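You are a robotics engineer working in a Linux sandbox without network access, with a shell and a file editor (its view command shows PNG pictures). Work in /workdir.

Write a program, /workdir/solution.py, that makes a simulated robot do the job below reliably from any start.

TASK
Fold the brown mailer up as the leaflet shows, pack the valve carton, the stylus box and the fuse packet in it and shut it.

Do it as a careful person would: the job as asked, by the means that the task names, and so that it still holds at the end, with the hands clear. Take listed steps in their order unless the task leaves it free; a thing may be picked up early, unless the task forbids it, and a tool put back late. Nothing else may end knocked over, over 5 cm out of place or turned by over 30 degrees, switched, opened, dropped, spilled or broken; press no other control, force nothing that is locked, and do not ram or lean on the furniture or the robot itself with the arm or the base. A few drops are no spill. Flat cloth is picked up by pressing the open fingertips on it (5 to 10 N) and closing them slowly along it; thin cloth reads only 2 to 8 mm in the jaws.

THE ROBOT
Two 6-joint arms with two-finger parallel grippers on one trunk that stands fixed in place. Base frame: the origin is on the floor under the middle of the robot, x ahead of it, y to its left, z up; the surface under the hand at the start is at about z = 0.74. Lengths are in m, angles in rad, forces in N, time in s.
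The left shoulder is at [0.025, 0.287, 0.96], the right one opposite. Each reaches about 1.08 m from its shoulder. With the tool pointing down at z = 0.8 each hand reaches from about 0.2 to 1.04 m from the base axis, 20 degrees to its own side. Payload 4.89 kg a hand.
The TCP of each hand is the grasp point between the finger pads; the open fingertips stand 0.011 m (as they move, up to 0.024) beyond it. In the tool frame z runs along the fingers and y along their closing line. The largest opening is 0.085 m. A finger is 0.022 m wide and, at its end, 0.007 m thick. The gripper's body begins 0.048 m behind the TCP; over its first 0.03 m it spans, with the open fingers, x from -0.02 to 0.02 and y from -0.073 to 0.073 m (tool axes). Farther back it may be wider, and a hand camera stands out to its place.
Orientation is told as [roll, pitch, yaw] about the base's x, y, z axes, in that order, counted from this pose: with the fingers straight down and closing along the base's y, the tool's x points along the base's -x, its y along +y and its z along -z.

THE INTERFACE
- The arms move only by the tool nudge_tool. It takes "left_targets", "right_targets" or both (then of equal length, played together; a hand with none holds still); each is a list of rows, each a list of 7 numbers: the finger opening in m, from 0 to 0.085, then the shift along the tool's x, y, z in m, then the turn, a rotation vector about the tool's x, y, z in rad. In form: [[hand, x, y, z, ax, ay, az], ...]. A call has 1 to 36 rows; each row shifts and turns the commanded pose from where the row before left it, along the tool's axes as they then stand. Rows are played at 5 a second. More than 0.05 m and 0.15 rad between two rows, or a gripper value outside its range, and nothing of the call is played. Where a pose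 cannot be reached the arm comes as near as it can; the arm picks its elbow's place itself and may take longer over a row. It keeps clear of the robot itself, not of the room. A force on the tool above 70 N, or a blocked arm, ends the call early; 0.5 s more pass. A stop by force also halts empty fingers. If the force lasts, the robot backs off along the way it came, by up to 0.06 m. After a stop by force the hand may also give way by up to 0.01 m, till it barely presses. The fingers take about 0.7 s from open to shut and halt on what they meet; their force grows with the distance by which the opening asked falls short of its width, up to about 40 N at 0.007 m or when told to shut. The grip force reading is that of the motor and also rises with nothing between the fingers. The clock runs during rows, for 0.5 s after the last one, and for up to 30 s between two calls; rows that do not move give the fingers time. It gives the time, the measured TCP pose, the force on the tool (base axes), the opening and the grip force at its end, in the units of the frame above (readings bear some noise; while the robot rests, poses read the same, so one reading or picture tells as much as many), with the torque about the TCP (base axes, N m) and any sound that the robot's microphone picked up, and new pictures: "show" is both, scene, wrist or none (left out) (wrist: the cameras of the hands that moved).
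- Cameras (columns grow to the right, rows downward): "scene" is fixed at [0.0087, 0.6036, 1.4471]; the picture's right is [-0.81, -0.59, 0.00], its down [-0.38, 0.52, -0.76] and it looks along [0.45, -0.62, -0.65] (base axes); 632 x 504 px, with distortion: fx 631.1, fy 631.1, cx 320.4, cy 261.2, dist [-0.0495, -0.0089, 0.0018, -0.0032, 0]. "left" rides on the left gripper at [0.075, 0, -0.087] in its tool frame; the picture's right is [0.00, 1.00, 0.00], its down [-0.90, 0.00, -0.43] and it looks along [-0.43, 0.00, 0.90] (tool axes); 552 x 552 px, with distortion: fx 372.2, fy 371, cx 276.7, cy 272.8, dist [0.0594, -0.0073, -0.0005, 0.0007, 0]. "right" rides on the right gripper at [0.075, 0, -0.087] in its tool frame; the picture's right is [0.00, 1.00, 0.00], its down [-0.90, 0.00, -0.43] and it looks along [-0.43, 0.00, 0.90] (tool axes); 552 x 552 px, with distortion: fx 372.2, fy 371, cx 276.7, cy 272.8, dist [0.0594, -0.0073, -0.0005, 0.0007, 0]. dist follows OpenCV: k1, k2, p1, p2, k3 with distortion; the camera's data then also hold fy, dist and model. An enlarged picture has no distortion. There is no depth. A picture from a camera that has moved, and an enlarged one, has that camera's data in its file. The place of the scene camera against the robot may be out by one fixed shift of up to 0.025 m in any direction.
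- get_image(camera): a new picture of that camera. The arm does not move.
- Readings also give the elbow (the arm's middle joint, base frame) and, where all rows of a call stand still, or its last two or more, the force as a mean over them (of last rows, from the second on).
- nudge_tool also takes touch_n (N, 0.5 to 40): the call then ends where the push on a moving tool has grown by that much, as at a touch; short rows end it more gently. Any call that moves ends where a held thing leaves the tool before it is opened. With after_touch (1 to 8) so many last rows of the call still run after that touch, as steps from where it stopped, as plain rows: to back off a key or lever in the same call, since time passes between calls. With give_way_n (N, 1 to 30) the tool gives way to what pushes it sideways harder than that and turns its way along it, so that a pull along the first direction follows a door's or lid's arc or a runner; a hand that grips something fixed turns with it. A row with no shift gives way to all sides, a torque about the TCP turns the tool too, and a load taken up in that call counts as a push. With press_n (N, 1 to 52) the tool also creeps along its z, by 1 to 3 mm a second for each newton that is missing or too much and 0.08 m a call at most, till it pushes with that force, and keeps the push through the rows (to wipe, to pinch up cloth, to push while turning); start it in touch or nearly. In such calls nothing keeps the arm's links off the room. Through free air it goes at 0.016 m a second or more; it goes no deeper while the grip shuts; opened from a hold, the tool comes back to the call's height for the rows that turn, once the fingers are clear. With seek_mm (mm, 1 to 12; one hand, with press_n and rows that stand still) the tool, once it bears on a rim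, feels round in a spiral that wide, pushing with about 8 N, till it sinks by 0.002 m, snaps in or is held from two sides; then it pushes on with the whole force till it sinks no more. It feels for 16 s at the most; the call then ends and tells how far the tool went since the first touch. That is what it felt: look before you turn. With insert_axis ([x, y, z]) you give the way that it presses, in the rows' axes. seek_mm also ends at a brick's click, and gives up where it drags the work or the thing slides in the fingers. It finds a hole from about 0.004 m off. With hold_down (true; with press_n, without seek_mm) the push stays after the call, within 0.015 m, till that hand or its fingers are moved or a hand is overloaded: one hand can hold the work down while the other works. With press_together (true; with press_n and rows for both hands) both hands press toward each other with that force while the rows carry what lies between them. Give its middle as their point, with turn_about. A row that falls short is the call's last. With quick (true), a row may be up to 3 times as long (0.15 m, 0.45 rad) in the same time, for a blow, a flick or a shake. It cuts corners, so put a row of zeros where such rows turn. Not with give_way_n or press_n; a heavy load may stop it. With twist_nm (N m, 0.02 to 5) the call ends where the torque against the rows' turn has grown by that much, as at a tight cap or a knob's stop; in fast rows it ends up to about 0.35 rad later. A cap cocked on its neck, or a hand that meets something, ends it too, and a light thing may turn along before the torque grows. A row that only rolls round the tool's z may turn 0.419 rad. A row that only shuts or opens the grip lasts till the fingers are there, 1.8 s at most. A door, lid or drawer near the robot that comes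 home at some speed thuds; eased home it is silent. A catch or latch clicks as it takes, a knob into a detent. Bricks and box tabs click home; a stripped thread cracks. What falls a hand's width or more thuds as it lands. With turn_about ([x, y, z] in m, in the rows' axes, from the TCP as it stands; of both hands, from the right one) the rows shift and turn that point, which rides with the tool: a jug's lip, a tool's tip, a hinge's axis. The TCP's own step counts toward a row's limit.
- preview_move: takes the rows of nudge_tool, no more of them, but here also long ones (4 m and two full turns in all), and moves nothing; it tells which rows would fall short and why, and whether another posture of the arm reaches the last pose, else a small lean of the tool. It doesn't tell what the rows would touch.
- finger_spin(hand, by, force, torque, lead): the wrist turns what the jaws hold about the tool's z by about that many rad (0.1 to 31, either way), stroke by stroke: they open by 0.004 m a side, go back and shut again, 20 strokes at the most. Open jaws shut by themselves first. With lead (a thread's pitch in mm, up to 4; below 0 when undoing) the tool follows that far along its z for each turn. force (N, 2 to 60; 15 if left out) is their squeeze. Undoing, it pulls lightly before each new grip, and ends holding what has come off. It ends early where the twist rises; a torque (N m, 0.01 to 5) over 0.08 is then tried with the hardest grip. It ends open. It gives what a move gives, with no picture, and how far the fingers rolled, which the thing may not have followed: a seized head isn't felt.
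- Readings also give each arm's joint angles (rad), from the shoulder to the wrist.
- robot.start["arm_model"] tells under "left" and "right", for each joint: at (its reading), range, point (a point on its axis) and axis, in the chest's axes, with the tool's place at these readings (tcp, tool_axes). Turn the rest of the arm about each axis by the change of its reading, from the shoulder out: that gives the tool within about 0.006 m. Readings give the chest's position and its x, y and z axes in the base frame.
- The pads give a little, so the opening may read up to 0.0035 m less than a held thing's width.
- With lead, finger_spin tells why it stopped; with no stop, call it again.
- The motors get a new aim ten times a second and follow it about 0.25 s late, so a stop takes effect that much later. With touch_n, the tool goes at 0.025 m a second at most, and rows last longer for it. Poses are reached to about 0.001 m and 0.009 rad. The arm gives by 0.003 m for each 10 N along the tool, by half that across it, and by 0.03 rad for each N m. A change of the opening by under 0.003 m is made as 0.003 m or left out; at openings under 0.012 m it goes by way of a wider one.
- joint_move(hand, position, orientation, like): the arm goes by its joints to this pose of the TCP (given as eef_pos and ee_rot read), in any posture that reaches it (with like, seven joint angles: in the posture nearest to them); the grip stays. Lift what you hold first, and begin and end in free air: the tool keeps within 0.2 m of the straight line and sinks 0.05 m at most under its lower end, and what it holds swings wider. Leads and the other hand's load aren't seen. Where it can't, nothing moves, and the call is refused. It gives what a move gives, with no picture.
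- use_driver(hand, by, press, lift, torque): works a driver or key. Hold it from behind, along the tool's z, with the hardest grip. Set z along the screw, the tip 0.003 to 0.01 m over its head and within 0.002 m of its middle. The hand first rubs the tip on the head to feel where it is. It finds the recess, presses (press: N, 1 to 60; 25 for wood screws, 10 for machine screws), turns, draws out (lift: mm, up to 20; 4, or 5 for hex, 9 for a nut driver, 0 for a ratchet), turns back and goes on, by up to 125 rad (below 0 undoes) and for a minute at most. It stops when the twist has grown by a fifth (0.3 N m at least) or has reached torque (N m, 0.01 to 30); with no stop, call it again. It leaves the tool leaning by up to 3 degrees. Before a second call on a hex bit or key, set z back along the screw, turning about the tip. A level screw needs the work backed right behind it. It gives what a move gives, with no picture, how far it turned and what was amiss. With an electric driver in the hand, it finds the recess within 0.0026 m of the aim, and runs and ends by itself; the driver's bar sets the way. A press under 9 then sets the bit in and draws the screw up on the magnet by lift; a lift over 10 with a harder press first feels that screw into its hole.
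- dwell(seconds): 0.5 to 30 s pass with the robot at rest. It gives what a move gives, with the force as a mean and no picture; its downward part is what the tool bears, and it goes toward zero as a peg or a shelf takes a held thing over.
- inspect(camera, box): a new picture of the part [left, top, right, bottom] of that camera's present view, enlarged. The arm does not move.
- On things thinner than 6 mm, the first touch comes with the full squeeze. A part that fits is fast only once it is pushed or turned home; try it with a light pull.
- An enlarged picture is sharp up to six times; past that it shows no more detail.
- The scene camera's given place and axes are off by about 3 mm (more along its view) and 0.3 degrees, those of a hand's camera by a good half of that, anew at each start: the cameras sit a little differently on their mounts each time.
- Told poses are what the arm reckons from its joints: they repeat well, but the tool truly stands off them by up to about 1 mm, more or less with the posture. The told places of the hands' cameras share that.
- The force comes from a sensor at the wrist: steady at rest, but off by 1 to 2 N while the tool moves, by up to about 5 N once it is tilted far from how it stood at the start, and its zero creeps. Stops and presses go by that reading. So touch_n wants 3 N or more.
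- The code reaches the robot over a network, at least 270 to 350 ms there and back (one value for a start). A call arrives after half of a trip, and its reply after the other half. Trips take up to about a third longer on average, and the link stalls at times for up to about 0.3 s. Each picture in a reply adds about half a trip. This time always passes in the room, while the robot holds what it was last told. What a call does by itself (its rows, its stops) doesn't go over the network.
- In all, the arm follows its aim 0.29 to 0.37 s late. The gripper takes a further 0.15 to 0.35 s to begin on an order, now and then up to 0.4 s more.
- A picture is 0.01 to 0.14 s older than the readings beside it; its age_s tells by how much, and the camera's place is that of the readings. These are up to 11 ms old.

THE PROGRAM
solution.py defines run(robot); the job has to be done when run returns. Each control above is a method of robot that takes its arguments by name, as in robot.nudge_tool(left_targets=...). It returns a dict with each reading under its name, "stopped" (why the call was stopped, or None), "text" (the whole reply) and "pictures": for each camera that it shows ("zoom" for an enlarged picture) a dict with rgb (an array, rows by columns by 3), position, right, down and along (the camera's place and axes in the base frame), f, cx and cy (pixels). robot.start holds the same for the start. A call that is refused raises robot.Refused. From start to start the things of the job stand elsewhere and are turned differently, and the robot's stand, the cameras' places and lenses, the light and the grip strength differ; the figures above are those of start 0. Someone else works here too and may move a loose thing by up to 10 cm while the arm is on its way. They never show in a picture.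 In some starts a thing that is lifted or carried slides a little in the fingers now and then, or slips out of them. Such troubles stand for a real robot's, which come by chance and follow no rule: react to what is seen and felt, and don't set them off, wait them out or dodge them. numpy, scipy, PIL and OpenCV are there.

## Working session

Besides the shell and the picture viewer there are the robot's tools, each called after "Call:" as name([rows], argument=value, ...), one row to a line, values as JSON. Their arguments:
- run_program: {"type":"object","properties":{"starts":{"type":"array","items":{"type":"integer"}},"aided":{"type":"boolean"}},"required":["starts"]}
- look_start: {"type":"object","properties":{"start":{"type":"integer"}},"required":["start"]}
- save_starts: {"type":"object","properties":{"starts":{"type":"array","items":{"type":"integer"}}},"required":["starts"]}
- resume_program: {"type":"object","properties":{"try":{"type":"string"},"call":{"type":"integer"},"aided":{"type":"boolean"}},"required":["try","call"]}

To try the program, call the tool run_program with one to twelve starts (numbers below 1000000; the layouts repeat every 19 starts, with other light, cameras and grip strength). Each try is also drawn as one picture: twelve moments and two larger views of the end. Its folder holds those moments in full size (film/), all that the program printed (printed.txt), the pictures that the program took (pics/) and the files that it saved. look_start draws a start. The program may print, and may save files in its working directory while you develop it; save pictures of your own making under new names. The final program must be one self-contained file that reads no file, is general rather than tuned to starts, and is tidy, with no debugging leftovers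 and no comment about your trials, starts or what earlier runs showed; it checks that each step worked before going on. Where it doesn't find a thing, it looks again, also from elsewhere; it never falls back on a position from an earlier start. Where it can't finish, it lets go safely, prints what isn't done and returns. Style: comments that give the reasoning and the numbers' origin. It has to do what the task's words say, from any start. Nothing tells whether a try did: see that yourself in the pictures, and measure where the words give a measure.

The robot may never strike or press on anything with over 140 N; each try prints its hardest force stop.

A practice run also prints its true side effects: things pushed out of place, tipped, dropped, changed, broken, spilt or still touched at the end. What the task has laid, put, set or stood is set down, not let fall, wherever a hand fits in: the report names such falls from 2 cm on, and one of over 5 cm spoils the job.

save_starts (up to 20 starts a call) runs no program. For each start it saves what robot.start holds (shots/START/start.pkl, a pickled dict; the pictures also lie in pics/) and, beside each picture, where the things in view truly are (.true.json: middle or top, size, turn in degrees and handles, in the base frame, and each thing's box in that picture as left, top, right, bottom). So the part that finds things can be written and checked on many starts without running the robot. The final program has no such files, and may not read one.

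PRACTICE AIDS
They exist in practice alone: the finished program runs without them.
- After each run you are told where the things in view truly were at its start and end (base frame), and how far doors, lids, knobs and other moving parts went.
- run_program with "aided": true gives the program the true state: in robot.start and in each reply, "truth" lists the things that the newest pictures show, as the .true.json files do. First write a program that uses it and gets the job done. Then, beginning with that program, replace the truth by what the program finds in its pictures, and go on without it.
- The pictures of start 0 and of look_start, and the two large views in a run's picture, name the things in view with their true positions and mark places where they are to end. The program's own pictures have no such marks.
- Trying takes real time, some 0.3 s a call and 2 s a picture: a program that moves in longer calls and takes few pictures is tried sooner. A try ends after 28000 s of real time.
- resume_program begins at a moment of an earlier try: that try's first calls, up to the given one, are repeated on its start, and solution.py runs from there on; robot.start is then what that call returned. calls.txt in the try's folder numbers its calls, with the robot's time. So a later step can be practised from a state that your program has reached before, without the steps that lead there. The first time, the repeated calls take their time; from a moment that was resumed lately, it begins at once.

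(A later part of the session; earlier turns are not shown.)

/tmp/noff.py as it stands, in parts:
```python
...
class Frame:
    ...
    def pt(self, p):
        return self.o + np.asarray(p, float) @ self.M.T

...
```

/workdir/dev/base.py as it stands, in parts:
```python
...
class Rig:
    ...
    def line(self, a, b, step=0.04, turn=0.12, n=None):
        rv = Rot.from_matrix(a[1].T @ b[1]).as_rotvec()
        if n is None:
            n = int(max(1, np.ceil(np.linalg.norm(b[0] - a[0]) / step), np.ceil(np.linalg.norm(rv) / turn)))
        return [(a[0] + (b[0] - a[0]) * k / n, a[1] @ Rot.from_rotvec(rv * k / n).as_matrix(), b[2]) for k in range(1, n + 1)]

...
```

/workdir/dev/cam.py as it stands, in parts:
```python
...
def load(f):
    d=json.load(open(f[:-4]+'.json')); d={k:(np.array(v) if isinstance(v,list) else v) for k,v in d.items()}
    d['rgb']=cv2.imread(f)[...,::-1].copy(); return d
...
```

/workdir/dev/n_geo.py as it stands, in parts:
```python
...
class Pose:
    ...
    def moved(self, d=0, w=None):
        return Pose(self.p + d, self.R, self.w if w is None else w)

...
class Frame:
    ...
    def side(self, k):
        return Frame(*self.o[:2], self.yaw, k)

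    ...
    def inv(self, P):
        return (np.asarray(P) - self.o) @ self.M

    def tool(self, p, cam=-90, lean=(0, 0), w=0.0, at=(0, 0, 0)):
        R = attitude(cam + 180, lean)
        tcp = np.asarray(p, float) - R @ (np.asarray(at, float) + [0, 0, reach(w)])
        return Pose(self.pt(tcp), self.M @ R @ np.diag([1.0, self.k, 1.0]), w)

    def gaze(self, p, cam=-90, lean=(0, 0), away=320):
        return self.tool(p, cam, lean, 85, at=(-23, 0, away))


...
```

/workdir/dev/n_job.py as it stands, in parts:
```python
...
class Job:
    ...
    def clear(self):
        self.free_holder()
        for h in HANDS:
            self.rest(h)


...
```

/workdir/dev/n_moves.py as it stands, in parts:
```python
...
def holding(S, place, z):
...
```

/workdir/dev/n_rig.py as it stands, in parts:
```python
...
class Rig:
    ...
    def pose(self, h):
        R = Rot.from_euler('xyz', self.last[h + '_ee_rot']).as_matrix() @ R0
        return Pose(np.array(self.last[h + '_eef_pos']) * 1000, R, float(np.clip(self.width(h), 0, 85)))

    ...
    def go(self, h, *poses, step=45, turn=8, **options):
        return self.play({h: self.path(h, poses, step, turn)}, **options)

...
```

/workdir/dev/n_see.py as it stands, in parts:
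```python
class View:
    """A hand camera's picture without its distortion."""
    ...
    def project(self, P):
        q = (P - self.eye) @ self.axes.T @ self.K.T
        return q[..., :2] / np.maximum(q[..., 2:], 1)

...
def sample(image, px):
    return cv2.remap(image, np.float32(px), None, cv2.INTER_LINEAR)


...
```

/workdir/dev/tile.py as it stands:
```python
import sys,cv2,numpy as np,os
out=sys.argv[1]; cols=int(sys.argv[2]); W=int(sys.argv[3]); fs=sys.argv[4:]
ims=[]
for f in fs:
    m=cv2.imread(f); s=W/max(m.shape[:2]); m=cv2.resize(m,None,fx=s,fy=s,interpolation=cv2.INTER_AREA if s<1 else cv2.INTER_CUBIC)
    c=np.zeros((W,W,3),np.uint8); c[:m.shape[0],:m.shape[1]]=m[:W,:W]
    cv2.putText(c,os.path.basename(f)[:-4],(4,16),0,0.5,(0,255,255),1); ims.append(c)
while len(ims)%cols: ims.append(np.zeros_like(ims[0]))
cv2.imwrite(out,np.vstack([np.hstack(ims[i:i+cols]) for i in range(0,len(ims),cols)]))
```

```bash
cd /workdir/dev; cat n_dbg.py n_hook.py nmk.py off.sh noff.sh; cat collmm.py; sed -n 50,70p ../runs/045_start20/trace.txt; echo; sed -n 94,101p ../runs/045_start21/trace.txt
```

```text
import pickle
PIV = {'front wall': (0, -51.5), 'back wall': (0, 51.5), 'lid': (0, 109.7), 'tuck flap': (0, 209.2)}
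for side, k in (('left', -1), ('right', 1)):
    PIV.update({side + ' front ear': (85 * k, -81.3), side + ' back ear': (85 * k, 81.3), side + ' outer wall': (88.2 * k, 0), side + ' wall top': (146.4 * k, 0),
                side + ' inner wall': (153.2 * k, 0), side + ' lid wing': (77 * k, 157.8)})
SH = {'left': 'L', 'right': 'R', 'front': 'f', 'back': 'b', 'outer': 'out', 'inner': 'in', 'wall': '', 'top': 'top', 'ear': 'e', 'lid': 'lid', 'wing': 'w', 'tuck': 'tuck', 'flap': ''}
short = lambda n: ''.join(SH[w] for w in n.split()).replace('lidw', 'w')

def true_shape(truth, seen):
    ang = {n[13:]: t['now'] for n, t in truth.items() if 'now' in t}
    m = seen.get('brown mailer') or truth['brown mailer']
    A, B = [np.zeros(2)], [np.array(m['centre'][:2]) * 1000]
    for n, t in seen.items():
        if 'now' in t:
            par = PANELS[n[13:]][0]; chain = True
            while par != 'floor':
                chain &= 'brown mailer ' + par in seen or abs(ang.get(par, 0)) < 0.3
                par = PANELS[par][0]
            if chain:
                A.append(on(ang, n[13:], *PIV[n[13:]])[:2]); B.append(np.array(t['pivot'][:2]) * 1000)
    A, B = np.array(A), np.array(B)
    a, b = A - A.mean(0), B - B.mean(0)
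    yaw = np.degrees(np.arctan2((a[:, 0] * b[:, 1] - a[:, 1] * b[:, 0]).sum(), (a * b).sum())) if len(A) > 3 else m['yaw']
    o = B.mean(0) - rot(EZ, yaw)[:2, :2] @ A.mean(0)
    return Shape(Frame(*o, yaw), ang)

def off(shape, true):
    d = true.F.inv(shape.F.o)
    return f'{d[0]:+.1f},{d[1]:+.1f},{wrap(shape.F.yaw - true.F.yaw):+.1f}'

def draw(view, shape, s=2, span=2):
    im = cv2.resize(view.rgb[..., ::-1], None, fx=s, fy=s, interpolation=cv2.INTER_CUBIC).clip(0, 255).astype(np.uint8)
    P, px, normal, gain, sky, panel, _ = edges(view, shape.F, shape.angles)
    shift, found, clear = match(view, px, normal, sky, span)
    for p, k, f, c in zip(px, sky, found, clear):
        cv2.circle(im, tuple(int(v * 16) for v in (p + 0.5) * s - 0.5), 24, ((255, 0, 0) if k else (255, 255, 0)) if f else (0, 0, 255) if c else (255, 0, 255), -1, cv2.LINE_AA, 4)
    return im

import base64, traceback
class Spy:
    def __init__(self, robot):
        self.r, self.start, self.Refused = robot, robot.start, robot.Refused
        self.truth, self.seen, self.n, self.t = {}, {}, N0, 0
        self.note(robot.start)
    def note(self, r):
        if r.get('truth'):
            self.seen = {t['name']: t for t in r['truth']}; self.truth.update(self.seen)
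        self.t = r.get('time_s', self.t)
        return r
    def dwell(self, **k):
        self.n += 1
        return self.note(self.r.dwell(**k))
    def nudge_tool(self, **k):
        self.n += 1
        r = self.note(self.r.nudge_tool(**k))
        hs = [h for h in HANDS if h + '_targets' in k]
        if r['stopped'] and 'touch_n' not in k and 'left the tool' not in r['stopped']: say('STOP', r['stopped'][:110]); open(f'stop_{self.n}.txt', 'w').write(r['text'])
        if r['stopped'] and 'left the tool' in r['stopped']: say('  (left tool)', hs)
        if 'out of reach' in r['text']: say('REACH', hs, np.round(r[hs[0] + '_eef_pos'], 2), re.findall(r'\(row.*', r['text'])[0][:90] if '(row' in r['text'] else '')
        for l in r['text'].split('\n'):
            if 'sound' in l.lower() or 'click' in l or 'thud' in l: say('  SOUND', l[:70])
        if self.truth and JOB and JOB[0].shape:
            F = JOB[0].shape.F; a = {short(n[13:]): t['now'] for n, t in self.seen.items() if 'now' in t}
            with open('trace.txt', 'a') as f:
                f.write(f"[{self.n}] {CUR[0]} {hs[0][0]} {np.round(F.inv(np.array(r[hs[0] + '_eef_pos']) * 1000)).astype(int)} F{np.round(np.array(r[hs[0] + '_ft_force']) @ F.M).astype(int)} w{r[hs[0] + '_width'] * 1000:.0f} "
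                        + ' '.join(f'{k}={v:.0f}' for k, v in sorted(a.items()) if abs(v) > 1.5) + ' |' + off(JOB[0].shape, true_shape(self.truth, self.seen)) + '\n')
        return r
SPY, JOB, CUR, LOG = [], [], [''], []
def say(*a):
    with open('log.txt', 'a') as f: print(f'[{SPY[0].n}]', *a, file=f)
def named(f):
    def w(*a, **k):
        if f.__name__ != 'land' or CUR[0] == '-': CUR[0] = f.__name__
        try:
            r = f(*a, **k)
        except Stuck as e:
            say('STUCK', f.__name__, str(e)[:50]); raise
        if f.__name__ in ('seat',): say('  seat', round(r, 1))
        return r
    return w
for _n in 'land drag lift_lid swing_lid bend_back prise_front bend_front fold_ear lift_side roll_side seat fold_flap fold_wing tuck_flap press_lid'.split():
    globals()[_n] = named(globals()[_n])
_fit = Job.fit
def fit(self, views, guesses):
    prior = (self.shape.F, dict(self.shape.angles))
    s = _fit(self, views, guesses); sp = SPY[0]
    tr = true_shape(sp.truth, sp.seen) if sp.truth else None
    LOG.append(dict(n=sp.n, cur=CUR[0], prior=((*prior[0].o[:2], prior[0].yaw), prior[1]), guesses=list(guesses), slack=dict(self.slack), views=[(v.pic, v.hand, self.error[v.hand]) for v in views],
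                    true=tr and ((*tr.F.o[:2], tr.F.yaw), tr.angles), fresh=[n[13:] for n in sp.seen], fit=((*s.F.o[:2], s.F.yaw), s.angles)))
    key = {n for g in guesses for n in g}; txt = ''
    for n in CREASES:
        t = tr[n] if tr and 'brown mailer ' + n in sp.seen else None
        if n in key or (t is not None and abs(t - s[n]) > 4) or (n in ('back wall', 'front wall') and abs(s[n] - prior[1][n]) > 2.5):
            txt += f' {short(n)}={s[n]:.0f}' + (f'({t:.0f})' if t is not None else '')
    mv = prior[0].inv(s.F.o)
    say(f"{CUR[0]:11s} {views[0].hand[0]} {'err ' + off(s, tr) if tr else ''} {s.found.sum():.0f}/{s.missed.sum():.0f}{'' if s.sound else ' UNSOUND'}{txt}"
        + (f' moved {mv[0]:.0f},{mv[1]:.0f},{wrap(s.F.yaw - prior[0].yaw):.0f}' if np.hypot(*mv[:2]) > 3.5 or abs(wrap(s.F.yaw - prior[0].yaw)) > 1.2 else ''))
    CUR[0] = '-'
    return s
Job.fit = fit
_vi = View.__init__
def vi(self, pic, hand):
    _vi(self, pic, hand); self.pic = {**pic, 'rgb': cv2.imencode('.png', pic['rgb'])[1]}
View.__init__ = vi
_spot = spot_item
def spot_item(views, name, shape):
    it = _spot(views, name, shape); t = SPY[0].seen.get(name)
    if not it or it.error > 1.5 or it.size != SIZES[name] or (t and np.linalg.norm(it.at - np.array(t['centre'][:2]) * 1000) > 4):
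        say('  spot', name[:5], it and (np.round(it.at), round(it.yaw), it.size, round(it.error, 1)), t and (t['centre'], t['yaw'], t['tilt']))
    return it
_packed = spot_packed
def spot_packed(view, name, F):
    q = _packed(view, name, F); t = SPY[0].seen.get(name)
    say('  packed', name[:5], None if q is None else np.round(q), t and (np.round(F.inv(np.array(t['centre']) * 1000)), round(wrap(t['yaw'] - F.yaw - 90, 180)), t['tilt']))
    return q
_carry = Job.carry
def carry(self, *a):
    try: _carry(self, *a)
    except Stuck as e: say('CARRY', e); raise
Job.carry = carry

def run(robot):
    SPY.append(Spy(robot)); job = Job(SPY[0]); JOB.append(job)
    stages = STAGES
    if STATE:
        st = pickle.loads(base64.b64decode(STATE))
        job.shape = Shape(Frame(*st['F']), st['angles']); job.slack, job.error, job.holder = st['slack'], st['error'], st['holder']
        job.items = {n: Item(*v) for n, v in st['items'].items()}
        job.g.cmd = {h: Pose(*v) for h, v in st['cmd'].items()}; SPY[0].truth.update(st['truth'])
        stages = STAGES[STAGES.index(st['stage']):]
    try:
        for stage in stages:
            if job.shape:
                pickle.dump(dict(stage=stage, n=SPY[0].n, F=(*job.shape.F.o[:2], job.shape.F.yaw), angles=job.shape.angles, slack=job.slack, error=job.error, holder=job.holder,
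                                 items={n: (*i.at, i.yaw, i.size) for n, i in job.items.items()}, cmd={h: (p.p, p.R, p.w) for h, p in job.g.cmd.items()}, truth=SPY[0].truth), open(f'state_{stage}.pkl', 'wb'))
            say('==', stage, f't={SPY[0].t:.0f}', job.shape and np.round([*job.shape.F.o[:2], job.shape.F.yaw]))
            getattr(job, stage)()
            if stage == UNTIL: break
        print('done', SPY[0].n); say('DONE')
    except (Failed, Stuck) as why:
        print('Not done:', SPY[0].n, why); say('FAILED', why)
    except Exception:
        print(traceback.format_exc()[-700:])
    pickle.dump(LOG, open('fits.pkl', 'wb'))
    job.clear()
"""nmk.py [clean] [until=STAGE] [from=runs/NNN/state_X.pkl]"""
import sys,base64,pickle,py_compile
a=dict(x.split('=') if '=' in x else (x,1) for x in sys.argv[1:])
src=''.join(open(f'/workdir/dev/n_{n}.py').read() for n in 'geo see things rig moves job'.split())
if 'clean' not in a:
    st=open(a['from'],'rb').read() if 'from' in a else None
    n=pickle.loads(st)['n'] if st else 0
    if st: print('resume at call',n)
    src+=open('/workdir/dev/n_dbg.py').read()+f"\nSTATE={st and base64.b64encode(st)!r}\nN0={n}\nUNTIL={a.get('until')!r}\n"+open('/workdir/dev/n_hook.py').read()
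open('/workdir/solution.py','w').write(src); py_compile.compile('/workdir/solution.py',doraise=True)
#!/bin/bash
cd /workdir/dev; cat rig.py panels.py aid.py lib.py collmm.py - > /tmp/off.py; python /tmp/off.py
#!/bin/bash
cd /workdir; cat dev/n_geo.py dev/n_see.py dev/n_things.py dev/n_dbg.py - > /tmp/noff.py; python /tmp/noff.py
"""Offline clearance between a gripper and the mailer's panels (mm)."""
def _seg(y, s, a, b, r):
    a, b = np.array(a, float), np.array(b, float); d = b - a
    t = np.clip(((y - a[0]) * d[0] + (s - a[1]) * d[1]) / (d @ d), 0, 1)
    return np.hypot(y - a[0] - t * d[0], s - a[1] - t * d[1]) - r
def _ext(*ds):
    d = np.stack(ds); return np.linalg.norm(np.maximum(d, 0), axis=0) + np.minimum(d.max(0), 0)
def _rng(v, a, b): return np.maximum(a - v, v - b)
def grip_sdf(q, w):
    """q in tool axes from the TCP, mm."""
    e = reach(w); h = w / 2
    x, y, s = q[:, 0], np.abs(q[:, 1]), -q[:, 2]; ax = np.abs(x); t = s + e
    top = (np.interp(h, [0, 20, 42.5], [56, 60, 63]), np.interp(h, [0, 20, 42.5], [64, 75, 88]))
    c, sn = cs(25.5); u = (x - 75) * c + (s - 87) * -sn; v = (x - 75) * sn + (s - 87) * c
    return {
        'tip': _ext(ax - 11, _rng(y, h, h + 7), _rng(t, 0, 12)),
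        'step': _ext(ax - 8, _rng(y, h, h + 12), _rng(t, 6, 12)),
        'pad': _ext(ax - 11, _rng(y, h, h + 12), _rng(t, 12, 38)),
        'knuckle': _ext(ax - 14, _seg(y, t, (h + 7, 45), (h + 24, 48), 7)),
        'coupler': _ext(ax - 14, _seg(y, s, (h + 24, 48 - e), top, 6.5)),
        'link': _ext(ax - 19.5, _seg(y, s, (h + 7, 52 - e), (13, 82), 6)),
        'palm': _ext(ax - 20, y - np.clip(15 + (s - 48), 15, 42), _rng(s, 48, 100)),
        'body': _ext(np.hypot(x, y) - np.clip(25 + (s - 88) * 0.7, 25, 40), _rng(s, 88, 200)),
        'wrist': _ext(np.hypot(x, y) - 50, _rng(s, 190, 300)),
        'camera': np.minimum(_ext(np.abs(u) - 16, y - 16, _rng(v, -3, 36)), _ext(y - 12, _seg(x, s, (38, 122), (72, 108), 5))),
    }
_S = {}
for _n, (_, _, _, _poly) in PANELS.items():
    P = np.array(_poly, np.float32); pts = []
    for a, b in zip(P, np.roll(P, -1, 0)):
        k = int(np.linalg.norm(b - a) / 2) + 1; pts += [a + (b - a) * i / k for i in range(k)]
    for x in np.arange(P[:, 0].min(), P[:, 0].max(), 4):
        for y in np.arange(P[:, 1].min(), P[:, 1].max(), 4):
            if cv2.pointPolygonTest(P, (float(x), float(y)), False) > 0: pts.append((x, y))
    _S[_n] = np.c_[np.array(pts), np.zeros(len(pts))]
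_G = np.stack(np.meshgrid(np.arange(-450, 450, 8.), np.arange(-300, 300, 8.), [-T / 2]), -1).reshape(-1, 3)
def clear(F, pose, ang, n=3, skip=()):
    p, R, w = pose.p, pose.R, pose.w; pl = placed(ang); out = []
    groups = [(k, _S[k] @ pl[k][0].T + pl[k][1]) for k in PANELS] + [('table', _G)]
    for k, pts in groups:
        q = (pts @ F.M.T + F.o - p) @ R
        for part, d in grip_sdf(q, w).items():
            if (k, part) not in skip and (None, part) not in skip: out.append((round(float(d.min()) - T / 2, 1), k, part))
    out.sort(); seen = set(); res = []
    for o in out:
        if o[1] not in seen: seen.add(o[1]); res.append(o)
    return res[:n]
def grip_pts(pose):
    p, R, w = pose.p, pose.R, pose.w
    g = np.stack(np.meshgrid(np.arange(-52, 105, 4.), np.arange(-76, 77, 4.), np.arange(-300, 26, 4.)), -1).reshape(-1, 3)
    d = np.min(list(grip_sdf(g, w).values()), 0)
    return g[(d < 0.5) & (d > -4)] @ R.T + p
def hands_gap(a, b):
    q = (grip_pts(a) - b.p) @ b.R
    return min((round(float(d.min())), k) for k, d in grip_sdf(q, b.w).items())
[53] drag l [147  74  53] F[0 0 0] w0  |+1.9,+0.6,-0.2
[54] drag l [147  74  24] F[0 0 1] w0  |+1.9,+0.6,-0.2
[55] drag r [-147  -73   52] F[0 0 1] w0  |+1.8,+0.6,-0.3
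[56] drag r [-147  -73   24] F[ 0 -1  1] w0  |+1.8,+0.6,-0.3
[57] drag l [137 -57 104] F[ 0  0 -1] w0  |+14.8,+7.5,+47.7
[58] drag l [-51 345 325] F[0 0 0] w0  |+0.0,+0.4,-1.5
[59] drag r [ -26 -152  357] F[1 0 0] w85  |+0.0,+0.4,-1.5
[60] drag l [148  73  52] F[0 0 0] w0  |+0.8,+1.8,-0.3
[61] drag l [147  73  24] F[0 0 0] w0  |+0.8,+1.8,-0.3
[62] drag r [-148  -74   50] F[0 0 1] w0  |+0.7,+2.0,-0.4
[63] drag r [-148  -74   24] F[0 1 1] w0  |+0.7,+2.0,-0.4
[64] drag l [148  69 104] F[0 0 0] w0  |+0.9,+1.8,-0.2
[65] drag l [-52 345 324] F[0 0 0] w0  |+0.2,+0.2,-1.3
[66] drag r [ -26 -152  357] F[1 0 0] w85  |+0.2,+0.1,-1.3
[67] drag l [148  74  51] F[0 0 0] w0  |+0.7,+2.0,-0.3
[68] drag l [148  73  24] F[0 0 1] w0  |+0.7,+2.0,-0.3
[69] drag r [-147  -74   51] F[0 0 1] w0  |+0.7,+2.0,-0.4
[70] drag r [-147  -74   24] F[0 0 1] w0  |+0.7,+2.0,-0.4
[71] drag l [148  69 104] F[0 0 0] w0  |+0.7,+2.0,-0.4
[72] drag l [-51 345 324] F[0 0 0] w0  |+0.2,+0.2,-1.3
[73] drag r [ -24 -154  357] F[1 0 0] w85  |+0.2,+0.1,-1.3

[99] land l [-63  13  72] F[ 0 -1  2] w0 Lbe=-13 b=88 |+0.9,+1.5,+0.2
[100] land l [-63  13  96] F[ 1 -1  1] w0 Lbe=-13 b=88 |+0.6,+1.6,+0.3
[101] land l [-63  12 150] F[0 0 0] w0 Lbe=-13 b=88 |+0.6,+1.6,+0.3
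[102] land l [-304  -20  324] F[0 0 0] w0 Lbe=-13 Rbe=-13 |+0.5,+1.7,+0.1
[103] land r [154 -16 356] F[0 0 0] w85 Lbe=-13 Rbe=-13 |+0.5,+1.7,+0.1
[104] - l [-63  12 105] F[ 1 -1  0] w0 Lbe=-13 b=88 |+0.4,+1.6,+0.3
[105] - r [154 -16 356] F[0 0 1] w85 Lbe=-13 b=88 |+0.4,+1.6,+0.3
[106] land l [-63  13  95] F[ 1 -1  1] w0 Lbe=-13 b=88 |+0.7,+1.5,+0.3
```

```bash
cd /workdir; sed -i 's/^cd \/workdir; cat dev\/n_geo.py dev\/n_see.py dev\/n_things.py dev\/n_dbg.py/cd \/workdir; cat dev\/n_geo.py dev\/n_see.py dev\/n_things.py dev\/n_rig.py dev\/n_moves.py dev\/n_job.py dev\/n_dbg.py dev\/collmm.py/' dev/noff.sh; grep -n "floor corner\|55, 15" dev/lib.py dev/mech_ok_041.py | head; dev/noff.sh <<'E'
S=Frame(466,-3,-89)
a={'back wall':88,'left back ear':-13,'right back ear':-13}
for z in (78,68,55,45,35,20,0): print(z, clear(S,holding(S,'floor corner',z),a,4))
E
ls runs/045_start21 runs/045_start21/film | head -50; grep -n "^9[89]\|^ *9[89]" runs/045_start21/calls.txt | cut -c1-300
```

```text
dev/lib.py:161:    hold(g, S.far, lambda z: S.tool([-55, 15, z], -90, (-35, -5), at=(0, 7, 0)), 100)
dev/mech_ok_041.py:408:    hold(g, S.far, lambda z: S.tool([-55, 15, z], -90, (-35, -5), at=(0, 7, 0)), 100)
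78 [(23.6, 'left lid wing', 'link'), (24.0, 'lid', 'link'), (28.2, 'tuck flap', 'palm'), (34.0, 'back wall', 'tip')]
68 [(23.3, 'left lid wing', 'link'), (23.6, 'lid', 'link'), (28.8, 'back wall', 'tip'), (28.8, 'tuck flap', 'palm')]
55 [(22.8, 'left lid wing', 'link'), (23.2, 'lid', 'link'), (26.2, 'back wall', 'tip'), (29.4, 'tuck flap', 'palm')]
45 [(22.4, 'left lid wing', 'link'), (22.8, 'lid', 'link'), (25.9, 'back wall', 'tip'), (30.1, 'tuck flap', 'palm')]
35 [(22.1, 'left lid wing', 'link'), (22.5, 'lid', 'link'), (25.5, 'back wall', 'tip'), (27.2, 'left back ear', 'knuckle')]
20 [(14.2, 'left lid wing', 'body'), (19.2, 'floor', 'tip'), (21.5, 'back wall', 'link'), (21.7, 'left back ear', 'link')]
0 [(0.1, 'floor', 'tip'), (3.2, 'table', 'tip'), (10.7, 'left lid wing', 'body'), (20.8, 'back wall', 'link')]
runs/045_start21:
calls.txt
film
film.png
fits.pkl
log.txt
pics
printed.txt
solution.py
state_move_out.pkl
state_raise_back.pkl
state_raise_front.pkl
trace.txt

runs/045_start21/film:
00_0s.png
01_21s.png
02_49s.png
03_70s.png
04_88s.png
05_111s.png
06_134s.png
07_175s.png
08_207s.png
09_252s.png
10_353s.png
11_407s.png
98:98 357.1 s nudge_tool
99:99 360.9 s nudge_tool
```

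```bash
cd /workdir; ls runs/045_start21/pics | tail -12; sed -n 95,104p runs/045_start21/calls.txt; grep -n "^\[9[3-9]\]" runs/045_start21/trace.txt; python dev/tile.py /tmp/a.png 2 700 runs/045_start21/film/10_353s.png runs/045_start21/film/11_407s.png
```

```text
128_right.json
128_right.png
131_right.json
131_right.png
137_right.json
137_right.png
139_right.json
139_right.png
146_right.json
146_right.png
148_right.json
148_right.png
95 349.4 s nudge_tool
96 353.4 s nudge_tool
97 355.1 s nudge_tool
98 357.1 s nudge_tool
99 360.9 s nudge_tool
100 362.8 s nudge_tool
101 364.1 s nudge_tool
102 366.8 s nudge_tool
103 368.5 s nudge_tool
104 371.4 s nudge_tool
88:[93] - l [-167    0   36] F[0 0 0] w60 Lbe=-13 b=88 |+0.5,+1.3,+0.3
89:[94] - l [-167    0  148] F[0 0 0] w60 Lbe=-13 b=88 |+0.5,+1.3,+0.3
90:[95] - r [154 -16 356] F[1 0 2] w85 Lbe=-13 b=88 |+0.5,+1.3,+0.3
91:[96] - l [-63  13 105] F[ 1 -1  1] w0 Lbe=-13 b=88 |+0.6,+1.5,+0.3
92:[97] - r [154 -16 356] F[1 0 1] w85 Lbe=-13 b=88 |+0.6,+1.5,+0.3
93:[98] land l [-63  14  95] F[1 0 0] w0 Lbe=-13 b=88 |+0.6,+1.5,+0.2
94:[99] land l [-63  13  72] F[ 0 -1  2] w0 Lbe=-13 b=88 |+0.9,+1.5,+0.2
```

View /tmp/a.png

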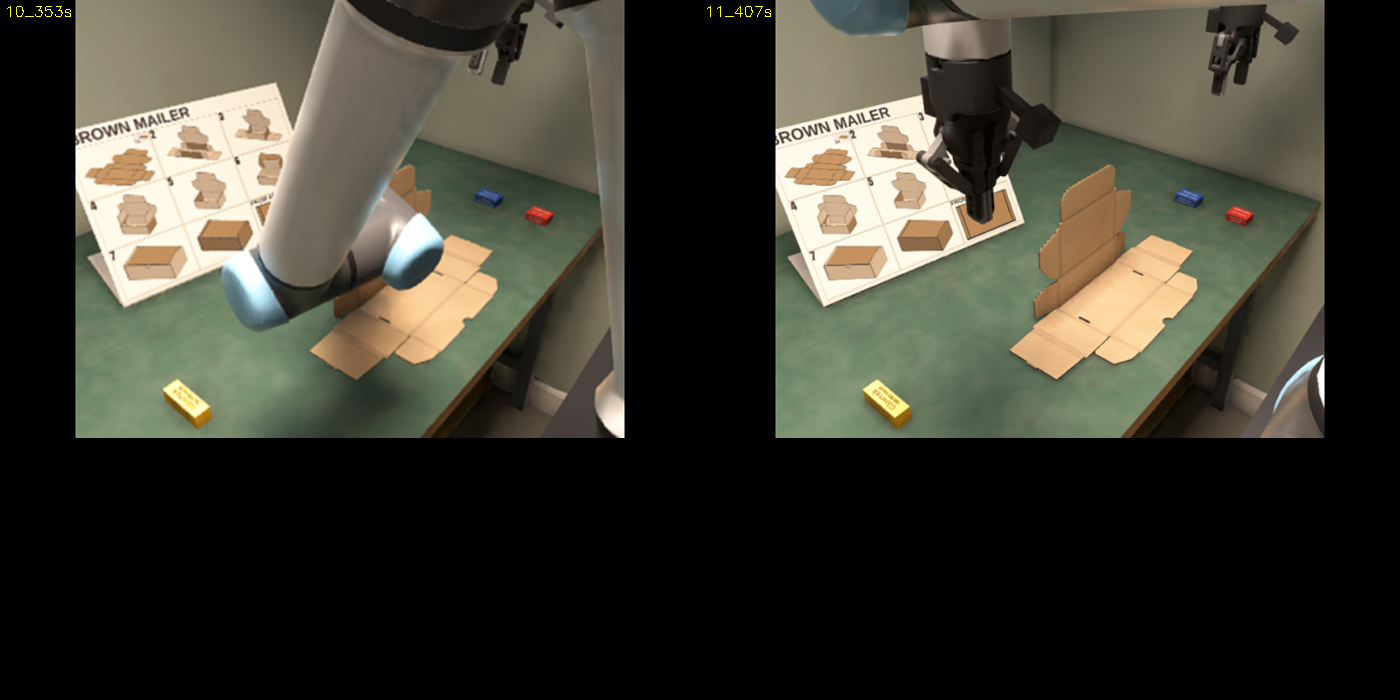

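```bash
cd /workdir; cat dev/n_geo.py dev/n_rig.py dev/n_moves.py - > solution.py <<'E'
def run(robot):
    g = Rig(robot); S = Frame(466.5, -3, -89)
    g.cmd['left'] = g.cmd['left'].moved(w=0)
    for z in (50, 45, 40, 35, 30, 25):
        try: g.go('left', *[holding(S, 'floor corner', z)] * 3, step=3, show='both' if z in (40, 30) else 'none')
        except Stuck as e: print(e); break
        print(z, np.round(g.last['left_ft_force'] @ S.M, 1), np.round(g.last['left_moment'] @ S.M, 2), np.round(S.inv(g.pose('left').p), 1), g.last['left_joint angles'])
        if np.linalg.norm(g.last['left_ft_force']) > 15: break
    g.go('right', *[S.gaze([-80, 30, 120], -90, (60, 0), 330)] * 2, show='both')
E
```

```text
(no output)
```

Call:
resume_program(try="045_start21", call=98)

```text
start 21: the program ran to its end; ended at 368 s after 5 calls; force stops 0; side effects: spares box left dust is still touched; picture: runs/046_start21/film.png
truly, at the start (base frame, m): brown mailer middle [0.479, -0.013, 0.741], turned -82.0 degrees; valve carton middle [0.555, 0.313, 0.752], turned 87.0 degrees; brown mailer inside top [0.483, -0.012, 0.743], turned -82.0 degrees; stylus box middle [0.491, -0.282, 0.749], turned 95.0 degrees; fuse packet middle [0.405, -0.304, 0.748], turned -68.0 degrees; brown mailer left back ear middle [0.542, 0.105, 0.741], turned to 0.0 degrees (shut 90.0, open 0.0); brown mailer left lid wing middle [0.623, 0.108, 0.741], turned to 0.0 degrees (shut 90.0, open 0.0); brown mailer right inner wall middle [0.506, -0.192, 0.741], turned to -0.0 degrees (shut 90.0, open 0.0); brown mailer left outer wall middle [0.462, 0.103, 0.741], turned to -0.0 degrees (shut 90.0, open 0.0); brown mailer left wall top middle [0.457, 0.135, 0.741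], turned to -0.0 degrees (shut 90.0, open 0.0); brown mailer left inner wall middle [0.453, 0.166, 0.741], turned to -0.0 degrees (shut 90.0, open 0.0); brown mailer back wall middle [0.559, -0.001, 0.741], turned to -0.0 degrees (shut 90.0, open 0.0); brown mailer right wall top middle [0.501, -0.161, 0.741], turned to -0.0 degrees (shut 90.0, open 0.0); brown mailer lid middle [0.637, 0.011, 0.741], turned to -0.0 degrees (shut 90.0, open 0.0); brown mailer left front ear middle [0.385, 0.082, 0.741], turned to -0.0 degrees (shut 90.0, open 0.0); brown mailer right back ear middle [0.573, -0.107, 0.741], turned to 0.0 degrees (shut 90.0, open 0.0)
truly, at the end (base frame, m): brown mailer middle [0.464, -0.003, 0.743], turned -89.0 degrees; valve carton middle [0.555, 0.391, 0.752], turned 0.0 degrees; brown mailer inside top [0.468, -0.003, 0.745], turned -89.0 degrees; stylus box middle [0.526, -0.39, 0.749], turned 179.0 degrees; fuse packet middle [0.405, -0.39, 0.748], turned -1.0 degrees; brown mailer left lid wing middle [0.517, 0.098, 0.849], turned to -0.0 degrees (shut 90.0, open 0.0); brown mailer left back ear middle [0.52, 0.105, 0.768], turned to -13.3 degrees (shut 90.0, open 0.0); brown mailer back wall middle [0.516, -0.001, 0.772], turned to 87.9 degrees (shut 90.0, open 0.0); brown mailer lid middle [0.519, 0.0, 0.851], turned to 0.6 degrees (shut 90.0, open 0.0); brown mailer left outer wall middle [0.462, 0.115, 0.742], turned to 1.6 degrees (shut 90.0, open 0.0); brown mailer left wall top middle [0.462, 0.147, 0.742], turned to -0.8 degrees (shut 90.0, open 0.0); brown mailer left front ear middle [0.383, 0.103, 0.742], turned to 1.1 degrees (shut 90.0, open 0.0); brown mailer front wall middle [0.384, -0.004, 0.743], turned to 0.0 degrees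 (shut 90.0, open 0.0); brown mailer left inner wall middle [0.461, 0.179, 0.742], turned to 0.8 degrees (shut 90.0, open 0.0); brown mailer tuck flap middle [0.521, 0.002, 0.926], turned to 0.3 degrees (shut 90.0, open 0.0); brown mailer right lid wing middle [0.52, -0.098, 0.853], turned to 1.3 degrees (shut 90.0, open 0.0)
truly, parts that move: brown mailer left back ear turns from 90 (shut) to 0 (open) degrees: 0 at the start, -27.8 to 0 on the way, -13.3 at the end; brown mailer left lid wing turns from 90 (shut) to 0 (open) degrees: 0 at the start, -0.2 to 0 on the way, -0 at the end; brown mailer right inner wall turns from 90 (shut) to 0 (open) degrees: -0 at the start, -0 to 0.1 on the way, 0.1 at the end; brown mailer left outer wall turns from 90 (shut) to 0 (open) degrees: -0 at the start, -0.3 to 1.6 on the way, 1.6 at the end; brown mailer left wall top turns from 90 (shut) to 0 (open) degrees: -0 at the start, -1.1 to -0 on the way, -0.8 at the end; brown mailer left inner wall turns from 90 (shut) to 0 (open) degrees: -0 at the start, -0 to 1.3 on the way, 0.8 at the end; brown mailer back wall turns from 90 (shut) to 0 (open) degrees: -0 at the start, -0 to 148.2 on the way, 87.9 at the end; brown mailer right wall top turns from 90 (shut) to 0 (open) degrees: -0 at the start, -0 to 0.1 on the way, 0.1 at the end
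50 [ 0.6 -0.7 -0.2] [0.09 0.01 0.06] [-62.4  13.   75.6] [0.213, 0.429, 0.0, 2.292, 2.974, 1.005, 0.309]
45 [ 0.1 -0.2  2.9] [0.12 0.16 0.03] [-63.   13.3  71.8] [0.215, 0.44, 0.0, 2.292, 2.986, 1.011, 0.309]
40 [-1.7  0.1  9.3] [0.37 0.45 0.08] [-63.7  13.9  69.6] [0.213, 0.449, 0.0, 2.299, 3.014, 1.014, 0.309]
35 [-3.9 -0.1 14.8] [0.6  0.62 0.15] [-64.1  15.1  67.6] [0.216, 0.456, 0.0, 2.299, 3.032, 1.023, 0.311]
```

```bash
cd /workdir; ls runs/046_start21/pics | tail -8; cd runs/046_start21/pics; python /workdir/dev/tile.py /tmp/a.png 2 700 $(ls *right.png | tail -1) $(ls *scene.png | tail -1)
```

```text
136_left.json
136_left.png
136_scene.json
136_scene.png
138_right.json
138_right.png
138_scene.json
138_scene.png
```

View /tmp/a.png

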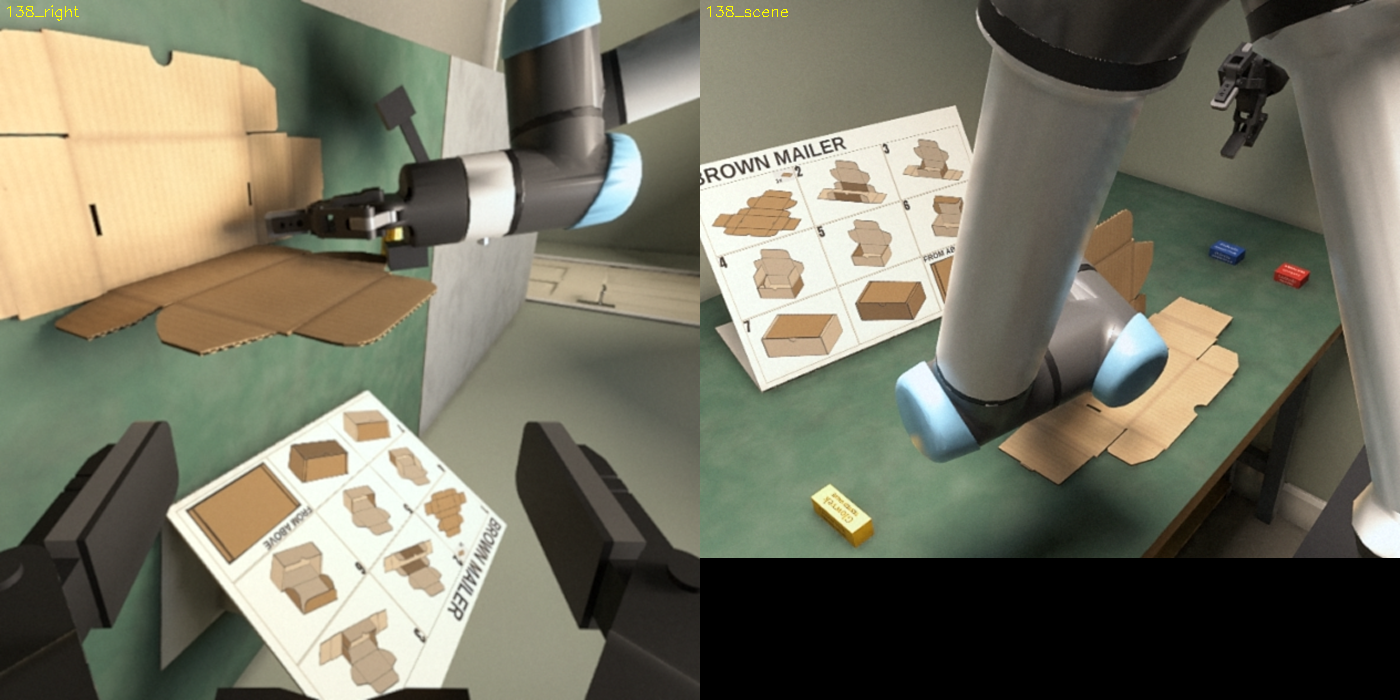

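```bash
cd /workdir; dev/noff.sh <<'E'
import json
from PIL import Image
d=json.load(open('runs/046_start21/pics/138_right.json')); l=json.load(open('runs/046_start21/pics/136_left.json'))
d['rgb']=np.array(Image.open('runs/046_start21/pics/138_right.png'))[...,:3]
v=View(d,'right')
S = Frame(466.5, -3, -89)
p=holding(S,'floor corner',35); p.p=S.pt([-64.1,15.1,67.6])
im=cv2.resize(v.rgb[...,::-1],None,fx=5,fy=5,interpolation=cv2.INTER_CUBIC).clip(0,255).astype(np.uint8)
for s in range(90,190,10):
  for x in (-70,-60,-50,-40,0,40):
    for y,c in ((15,(0,0,255)),):
      for sg in (-1,1):
        q=v.project(p.p+p.R@[x,sg*y,-s])
        cv2.circle(im,tuple(int(t) for t in (q+.5)*5),3,(0,0,255) if sg>0 else (0,255,0),-1)
print(v.eye, (v.eye-p.p)@p.R)
cv2.imwrite('/tmp/a.png',im[500:1250,1250:2250])
E
```

```text
[ 404.8 -294.9 1074.2] [  68.92888518 -445.57125412  -20.84910352]
```

View /tmp/a.png

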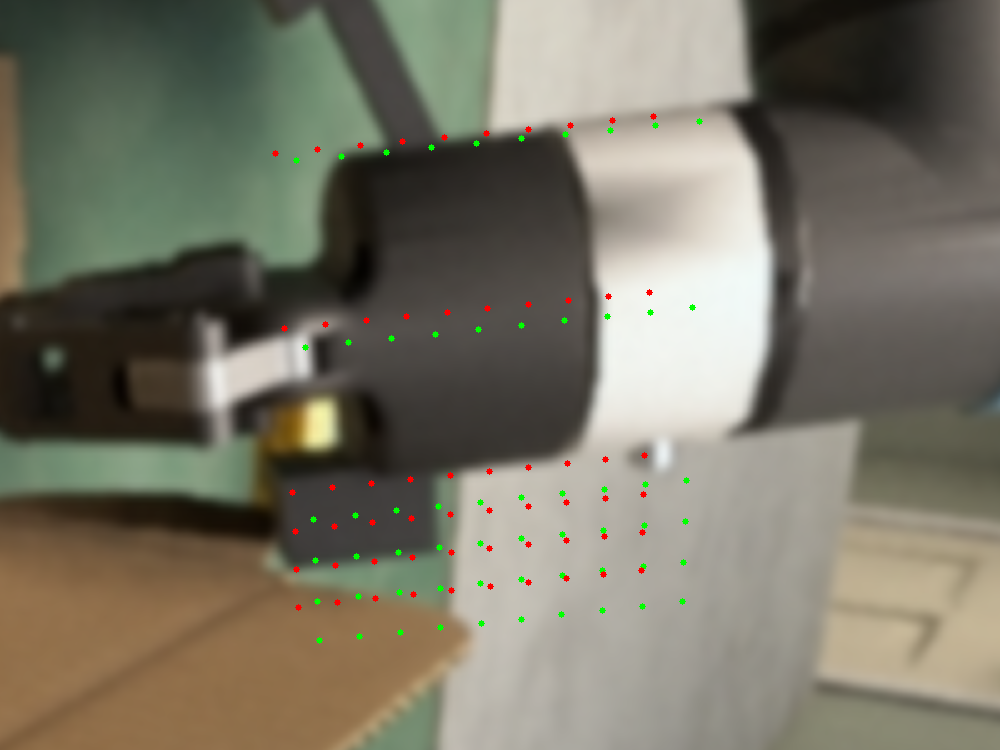

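```bash
cd /workdir; cat dev/n_geo.py dev/n_rig.py - > solution.py <<'E'
import pickle
def run(robot):
    g = Rig(robot); B = Frame(0, 0, -90); out = []
    for k, h, o in ((1, 'right', 'left'), (-1, 'left', 'right')):
        S = B.side(k)
        g.go(h, S.tool([330, 500, 380], w=85))
        for cam in (180, -90):
            g.go(o, *[S.tool([-60, 520, 260], cam, w=0)] * 3)
            g.go(h, *[S.gaze([-60, 520, 385], -90, (80, 0), 150)] * 3, show='wrist')
            p = g.pose(o); out.append((g.last['pictures'][h], p.p, p.R))
        g.go(h, S.tool([330, 500, 380], w=85))
    pickle.dump(out, open('grip.pkl', 'wb'))
E
```

```text
(no output)
```

Call:
resume_program(try="045_start21", call=98)

```text
start 21: the program ran to its end; ended at 393 s after 12 calls; force stops 0; side effects: none; picture: runs/047_start21/film.png
truly, at the start (base frame, m): brown mailer middle [0.479, -0.013, 0.741], turned -82.0 degrees; valve carton middle [0.555, 0.313, 0.752], turned 87.0 degrees; brown mailer inside top [0.483, -0.012, 0.743], turned -82.0 degrees; stylus box middle [0.491, -0.282, 0.749], turned 95.0 degrees; fuse packet middle [0.405, -0.304, 0.748], turned -68.0 degrees; brown mailer left back ear middle [0.542, 0.105, 0.741], turned to 0.0 degrees (shut 90.0, open 0.0); brown mailer left lid wing middle [0.623, 0.108, 0.741], turned to 0.0 degrees (shut 90.0, open 0.0); brown mailer right inner wall middle [0.506, -0.192, 0.741], turned to -0.0 degrees (shut 90.0, open 0.0); brown mailer left outer wall middle [0.462, 0.103, 0.741], turned to -0.0 degrees (shut 90.0, open 0.0); brown mailer left wall top middle [0.457, 0.135, 0.741], turned to -0.0 degrees (shut 90.0, open 0.0); brown mailer left inner wall middle [0.453, 0.166, 0.741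], turned to -0.0 degrees (shut 90.0, open 0.0); brown mailer back wall middle [0.559, -0.001, 0.741], turned to -0.0 degrees (shut 90.0, open 0.0); brown mailer right wall top middle [0.501, -0.161, 0.741], turned to -0.0 degrees (shut 90.0, open 0.0); brown mailer lid middle [0.637, 0.011, 0.741], turned to -0.0 degrees (shut 90.0, open 0.0); brown mailer left front ear middle [0.385, 0.082, 0.741], turned to -0.0 degrees (shut 90.0, open 0.0); brown mailer right back ear middle [0.573, -0.107, 0.741], turned to 0.0 degrees (shut 90.0, open 0.0)
truly, at the end (base frame, m): brown mailer middle [0.464, -0.003, 0.742], turned -89.0 degrees; valve carton middle [0.555, 0.391, 0.752], turned 0.0 degrees; brown mailer inside top [0.468, -0.002, 0.743], turned -89.0 degrees; stylus box middle [0.526, -0.39, 0.749], turned 179.0 degrees; fuse packet middle [0.405, -0.39, 0.748], turned -1.0 degrees; brown mailer tuck flap middle [0.524, -0.001, 0.924], turned to 0.3 degrees (shut 90.0, open 0.0); brown mailer right lid wing middle [0.522, -0.1, 0.85], turned to 1.3 degrees (shut 90.0, open 0.0); brown mailer lid middle [0.521, -0.002, 0.849], turned to 0.3 degrees (shut 90.0, open 0.0); brown mailer left lid wing middle [0.519, 0.097, 0.85], turned to 0.0 degrees (shut 90.0, open 0.0); brown mailer right back ear middle [0.524, -0.108, 0.769], turned to -13.3 degrees (shut 90.0, open 0.0); brown mailer back wall middle [0.517, -0.002, 0.771], turned to 87.2 degrees (shut 90.0, open 0.0); brown mailer right outer wall middle [0.466, -0.12, 0.742], turned to 0.0 degrees (shut 90.0, open 0.0); brown mailer right wall top middle [0.467, -0.152, 0.742], turned to 0.1 degrees (shut 90.0, open 0.0); brown mailer left back ear middle [0.52, 0.105, 0.769], turned to -13.3 degrees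 (shut 90.0, open 0.0); brown mailer right inner wall middle [0.467, -0.184, 0.742], turned to 0.1 degrees (shut 90.0, open 0.0); brown mailer right front ear middle [0.387, -0.111, 0.742], turned to 0.1 degrees (shut 90.0, open 0.0)
truly, parts that move: brown mailer left back ear turns from 90 (shut) to 0 (open) degrees: 0 at the start, -13.3 to 0 on the way, -13.3 at the end; brown mailer left lid wing turns from 90 (shut) to 0 (open) degrees: 0 at the start, 0 to 0 on the way, 0 at the end; brown mailer right inner wall turns from 90 (shut) to 0 (open) degrees: -0 at the start, -0 to 0.1 on the way, 0.1 at the end; brown mailer left outer wall turns from 90 (shut) to 0 (open) degrees: -0 at the start, -0 to 0.1 on the way, 0.1 at the end; brown mailer left wall top turns from 90 (shut) to 0 (open) degrees: -0 at the start, -0.8 to -0 on the way, -0.8 at the end; brown mailer left inner wall turns from 90 (shut) to 0 (open) degrees: -0 at the start, -0 to 0.8 on the way, 0.8 at the end; brown mailer back wall turns from 90 (shut) to 0 (open) degrees: -0 at the start, -0 to 87.9 on the way, 87.2 at the end; brown mailer right wall top turns from 90 (shut) to 0 (open) degrees: -0 at the start, -0 to 0.1 on the way, 0.1 at the end
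```

```bash
cd /workdir; dev/noff.sh <<'E'
ims=[]
for pic,p,R in pickle.load(open('runs/047_start21/grip.pkl','rb')):
    v=View(pic,'x'); e=(v.eye-p)@R; print(np.round(e))
    ax=0 if abs(e[0])>abs(e[1]) else 1
    # orthographic resample on the plane through the axis (offset toward the eye for the box)
    u,s=np.meshgrid(np.arange(-110,110,0.5),np.arange(260,-30,-0.5))
    q=np.zeros((*u.shape,3)); q[...,1-ax]=u; q[...,2]=-s; q[...,ax]=-55 if ax==0 and e[0]<0 else 0
    im=sample(v.rgb,v.project(p+q@R.T))[...,::-1]; im=(255*(im/255).clip(0,1)**0.6).astype(np.uint8).copy()
    for a in range(-100,101,20): cv2.line(im,((a+110)*2,0),((a+110)*2,600),(0,0,255) if a==0 else (0,160,255),1)
    for a in range(0,261,20): cv2.line(im,(0,(260-a)*2),(12,(260-a)*2),(0,0,255),1); cv2.putText(im,str(a),(14,(260-a)*2+4),0,.4,(0,0,255))
    ims.append(im)
cv2.imwrite('/tmp/a.png',np.hstack(ims))
E
```

```text
[-245.  -97. -143.]
[  96. -246. -143.]
[-245.   97. -146.]
[  98.  246. -143.]
```

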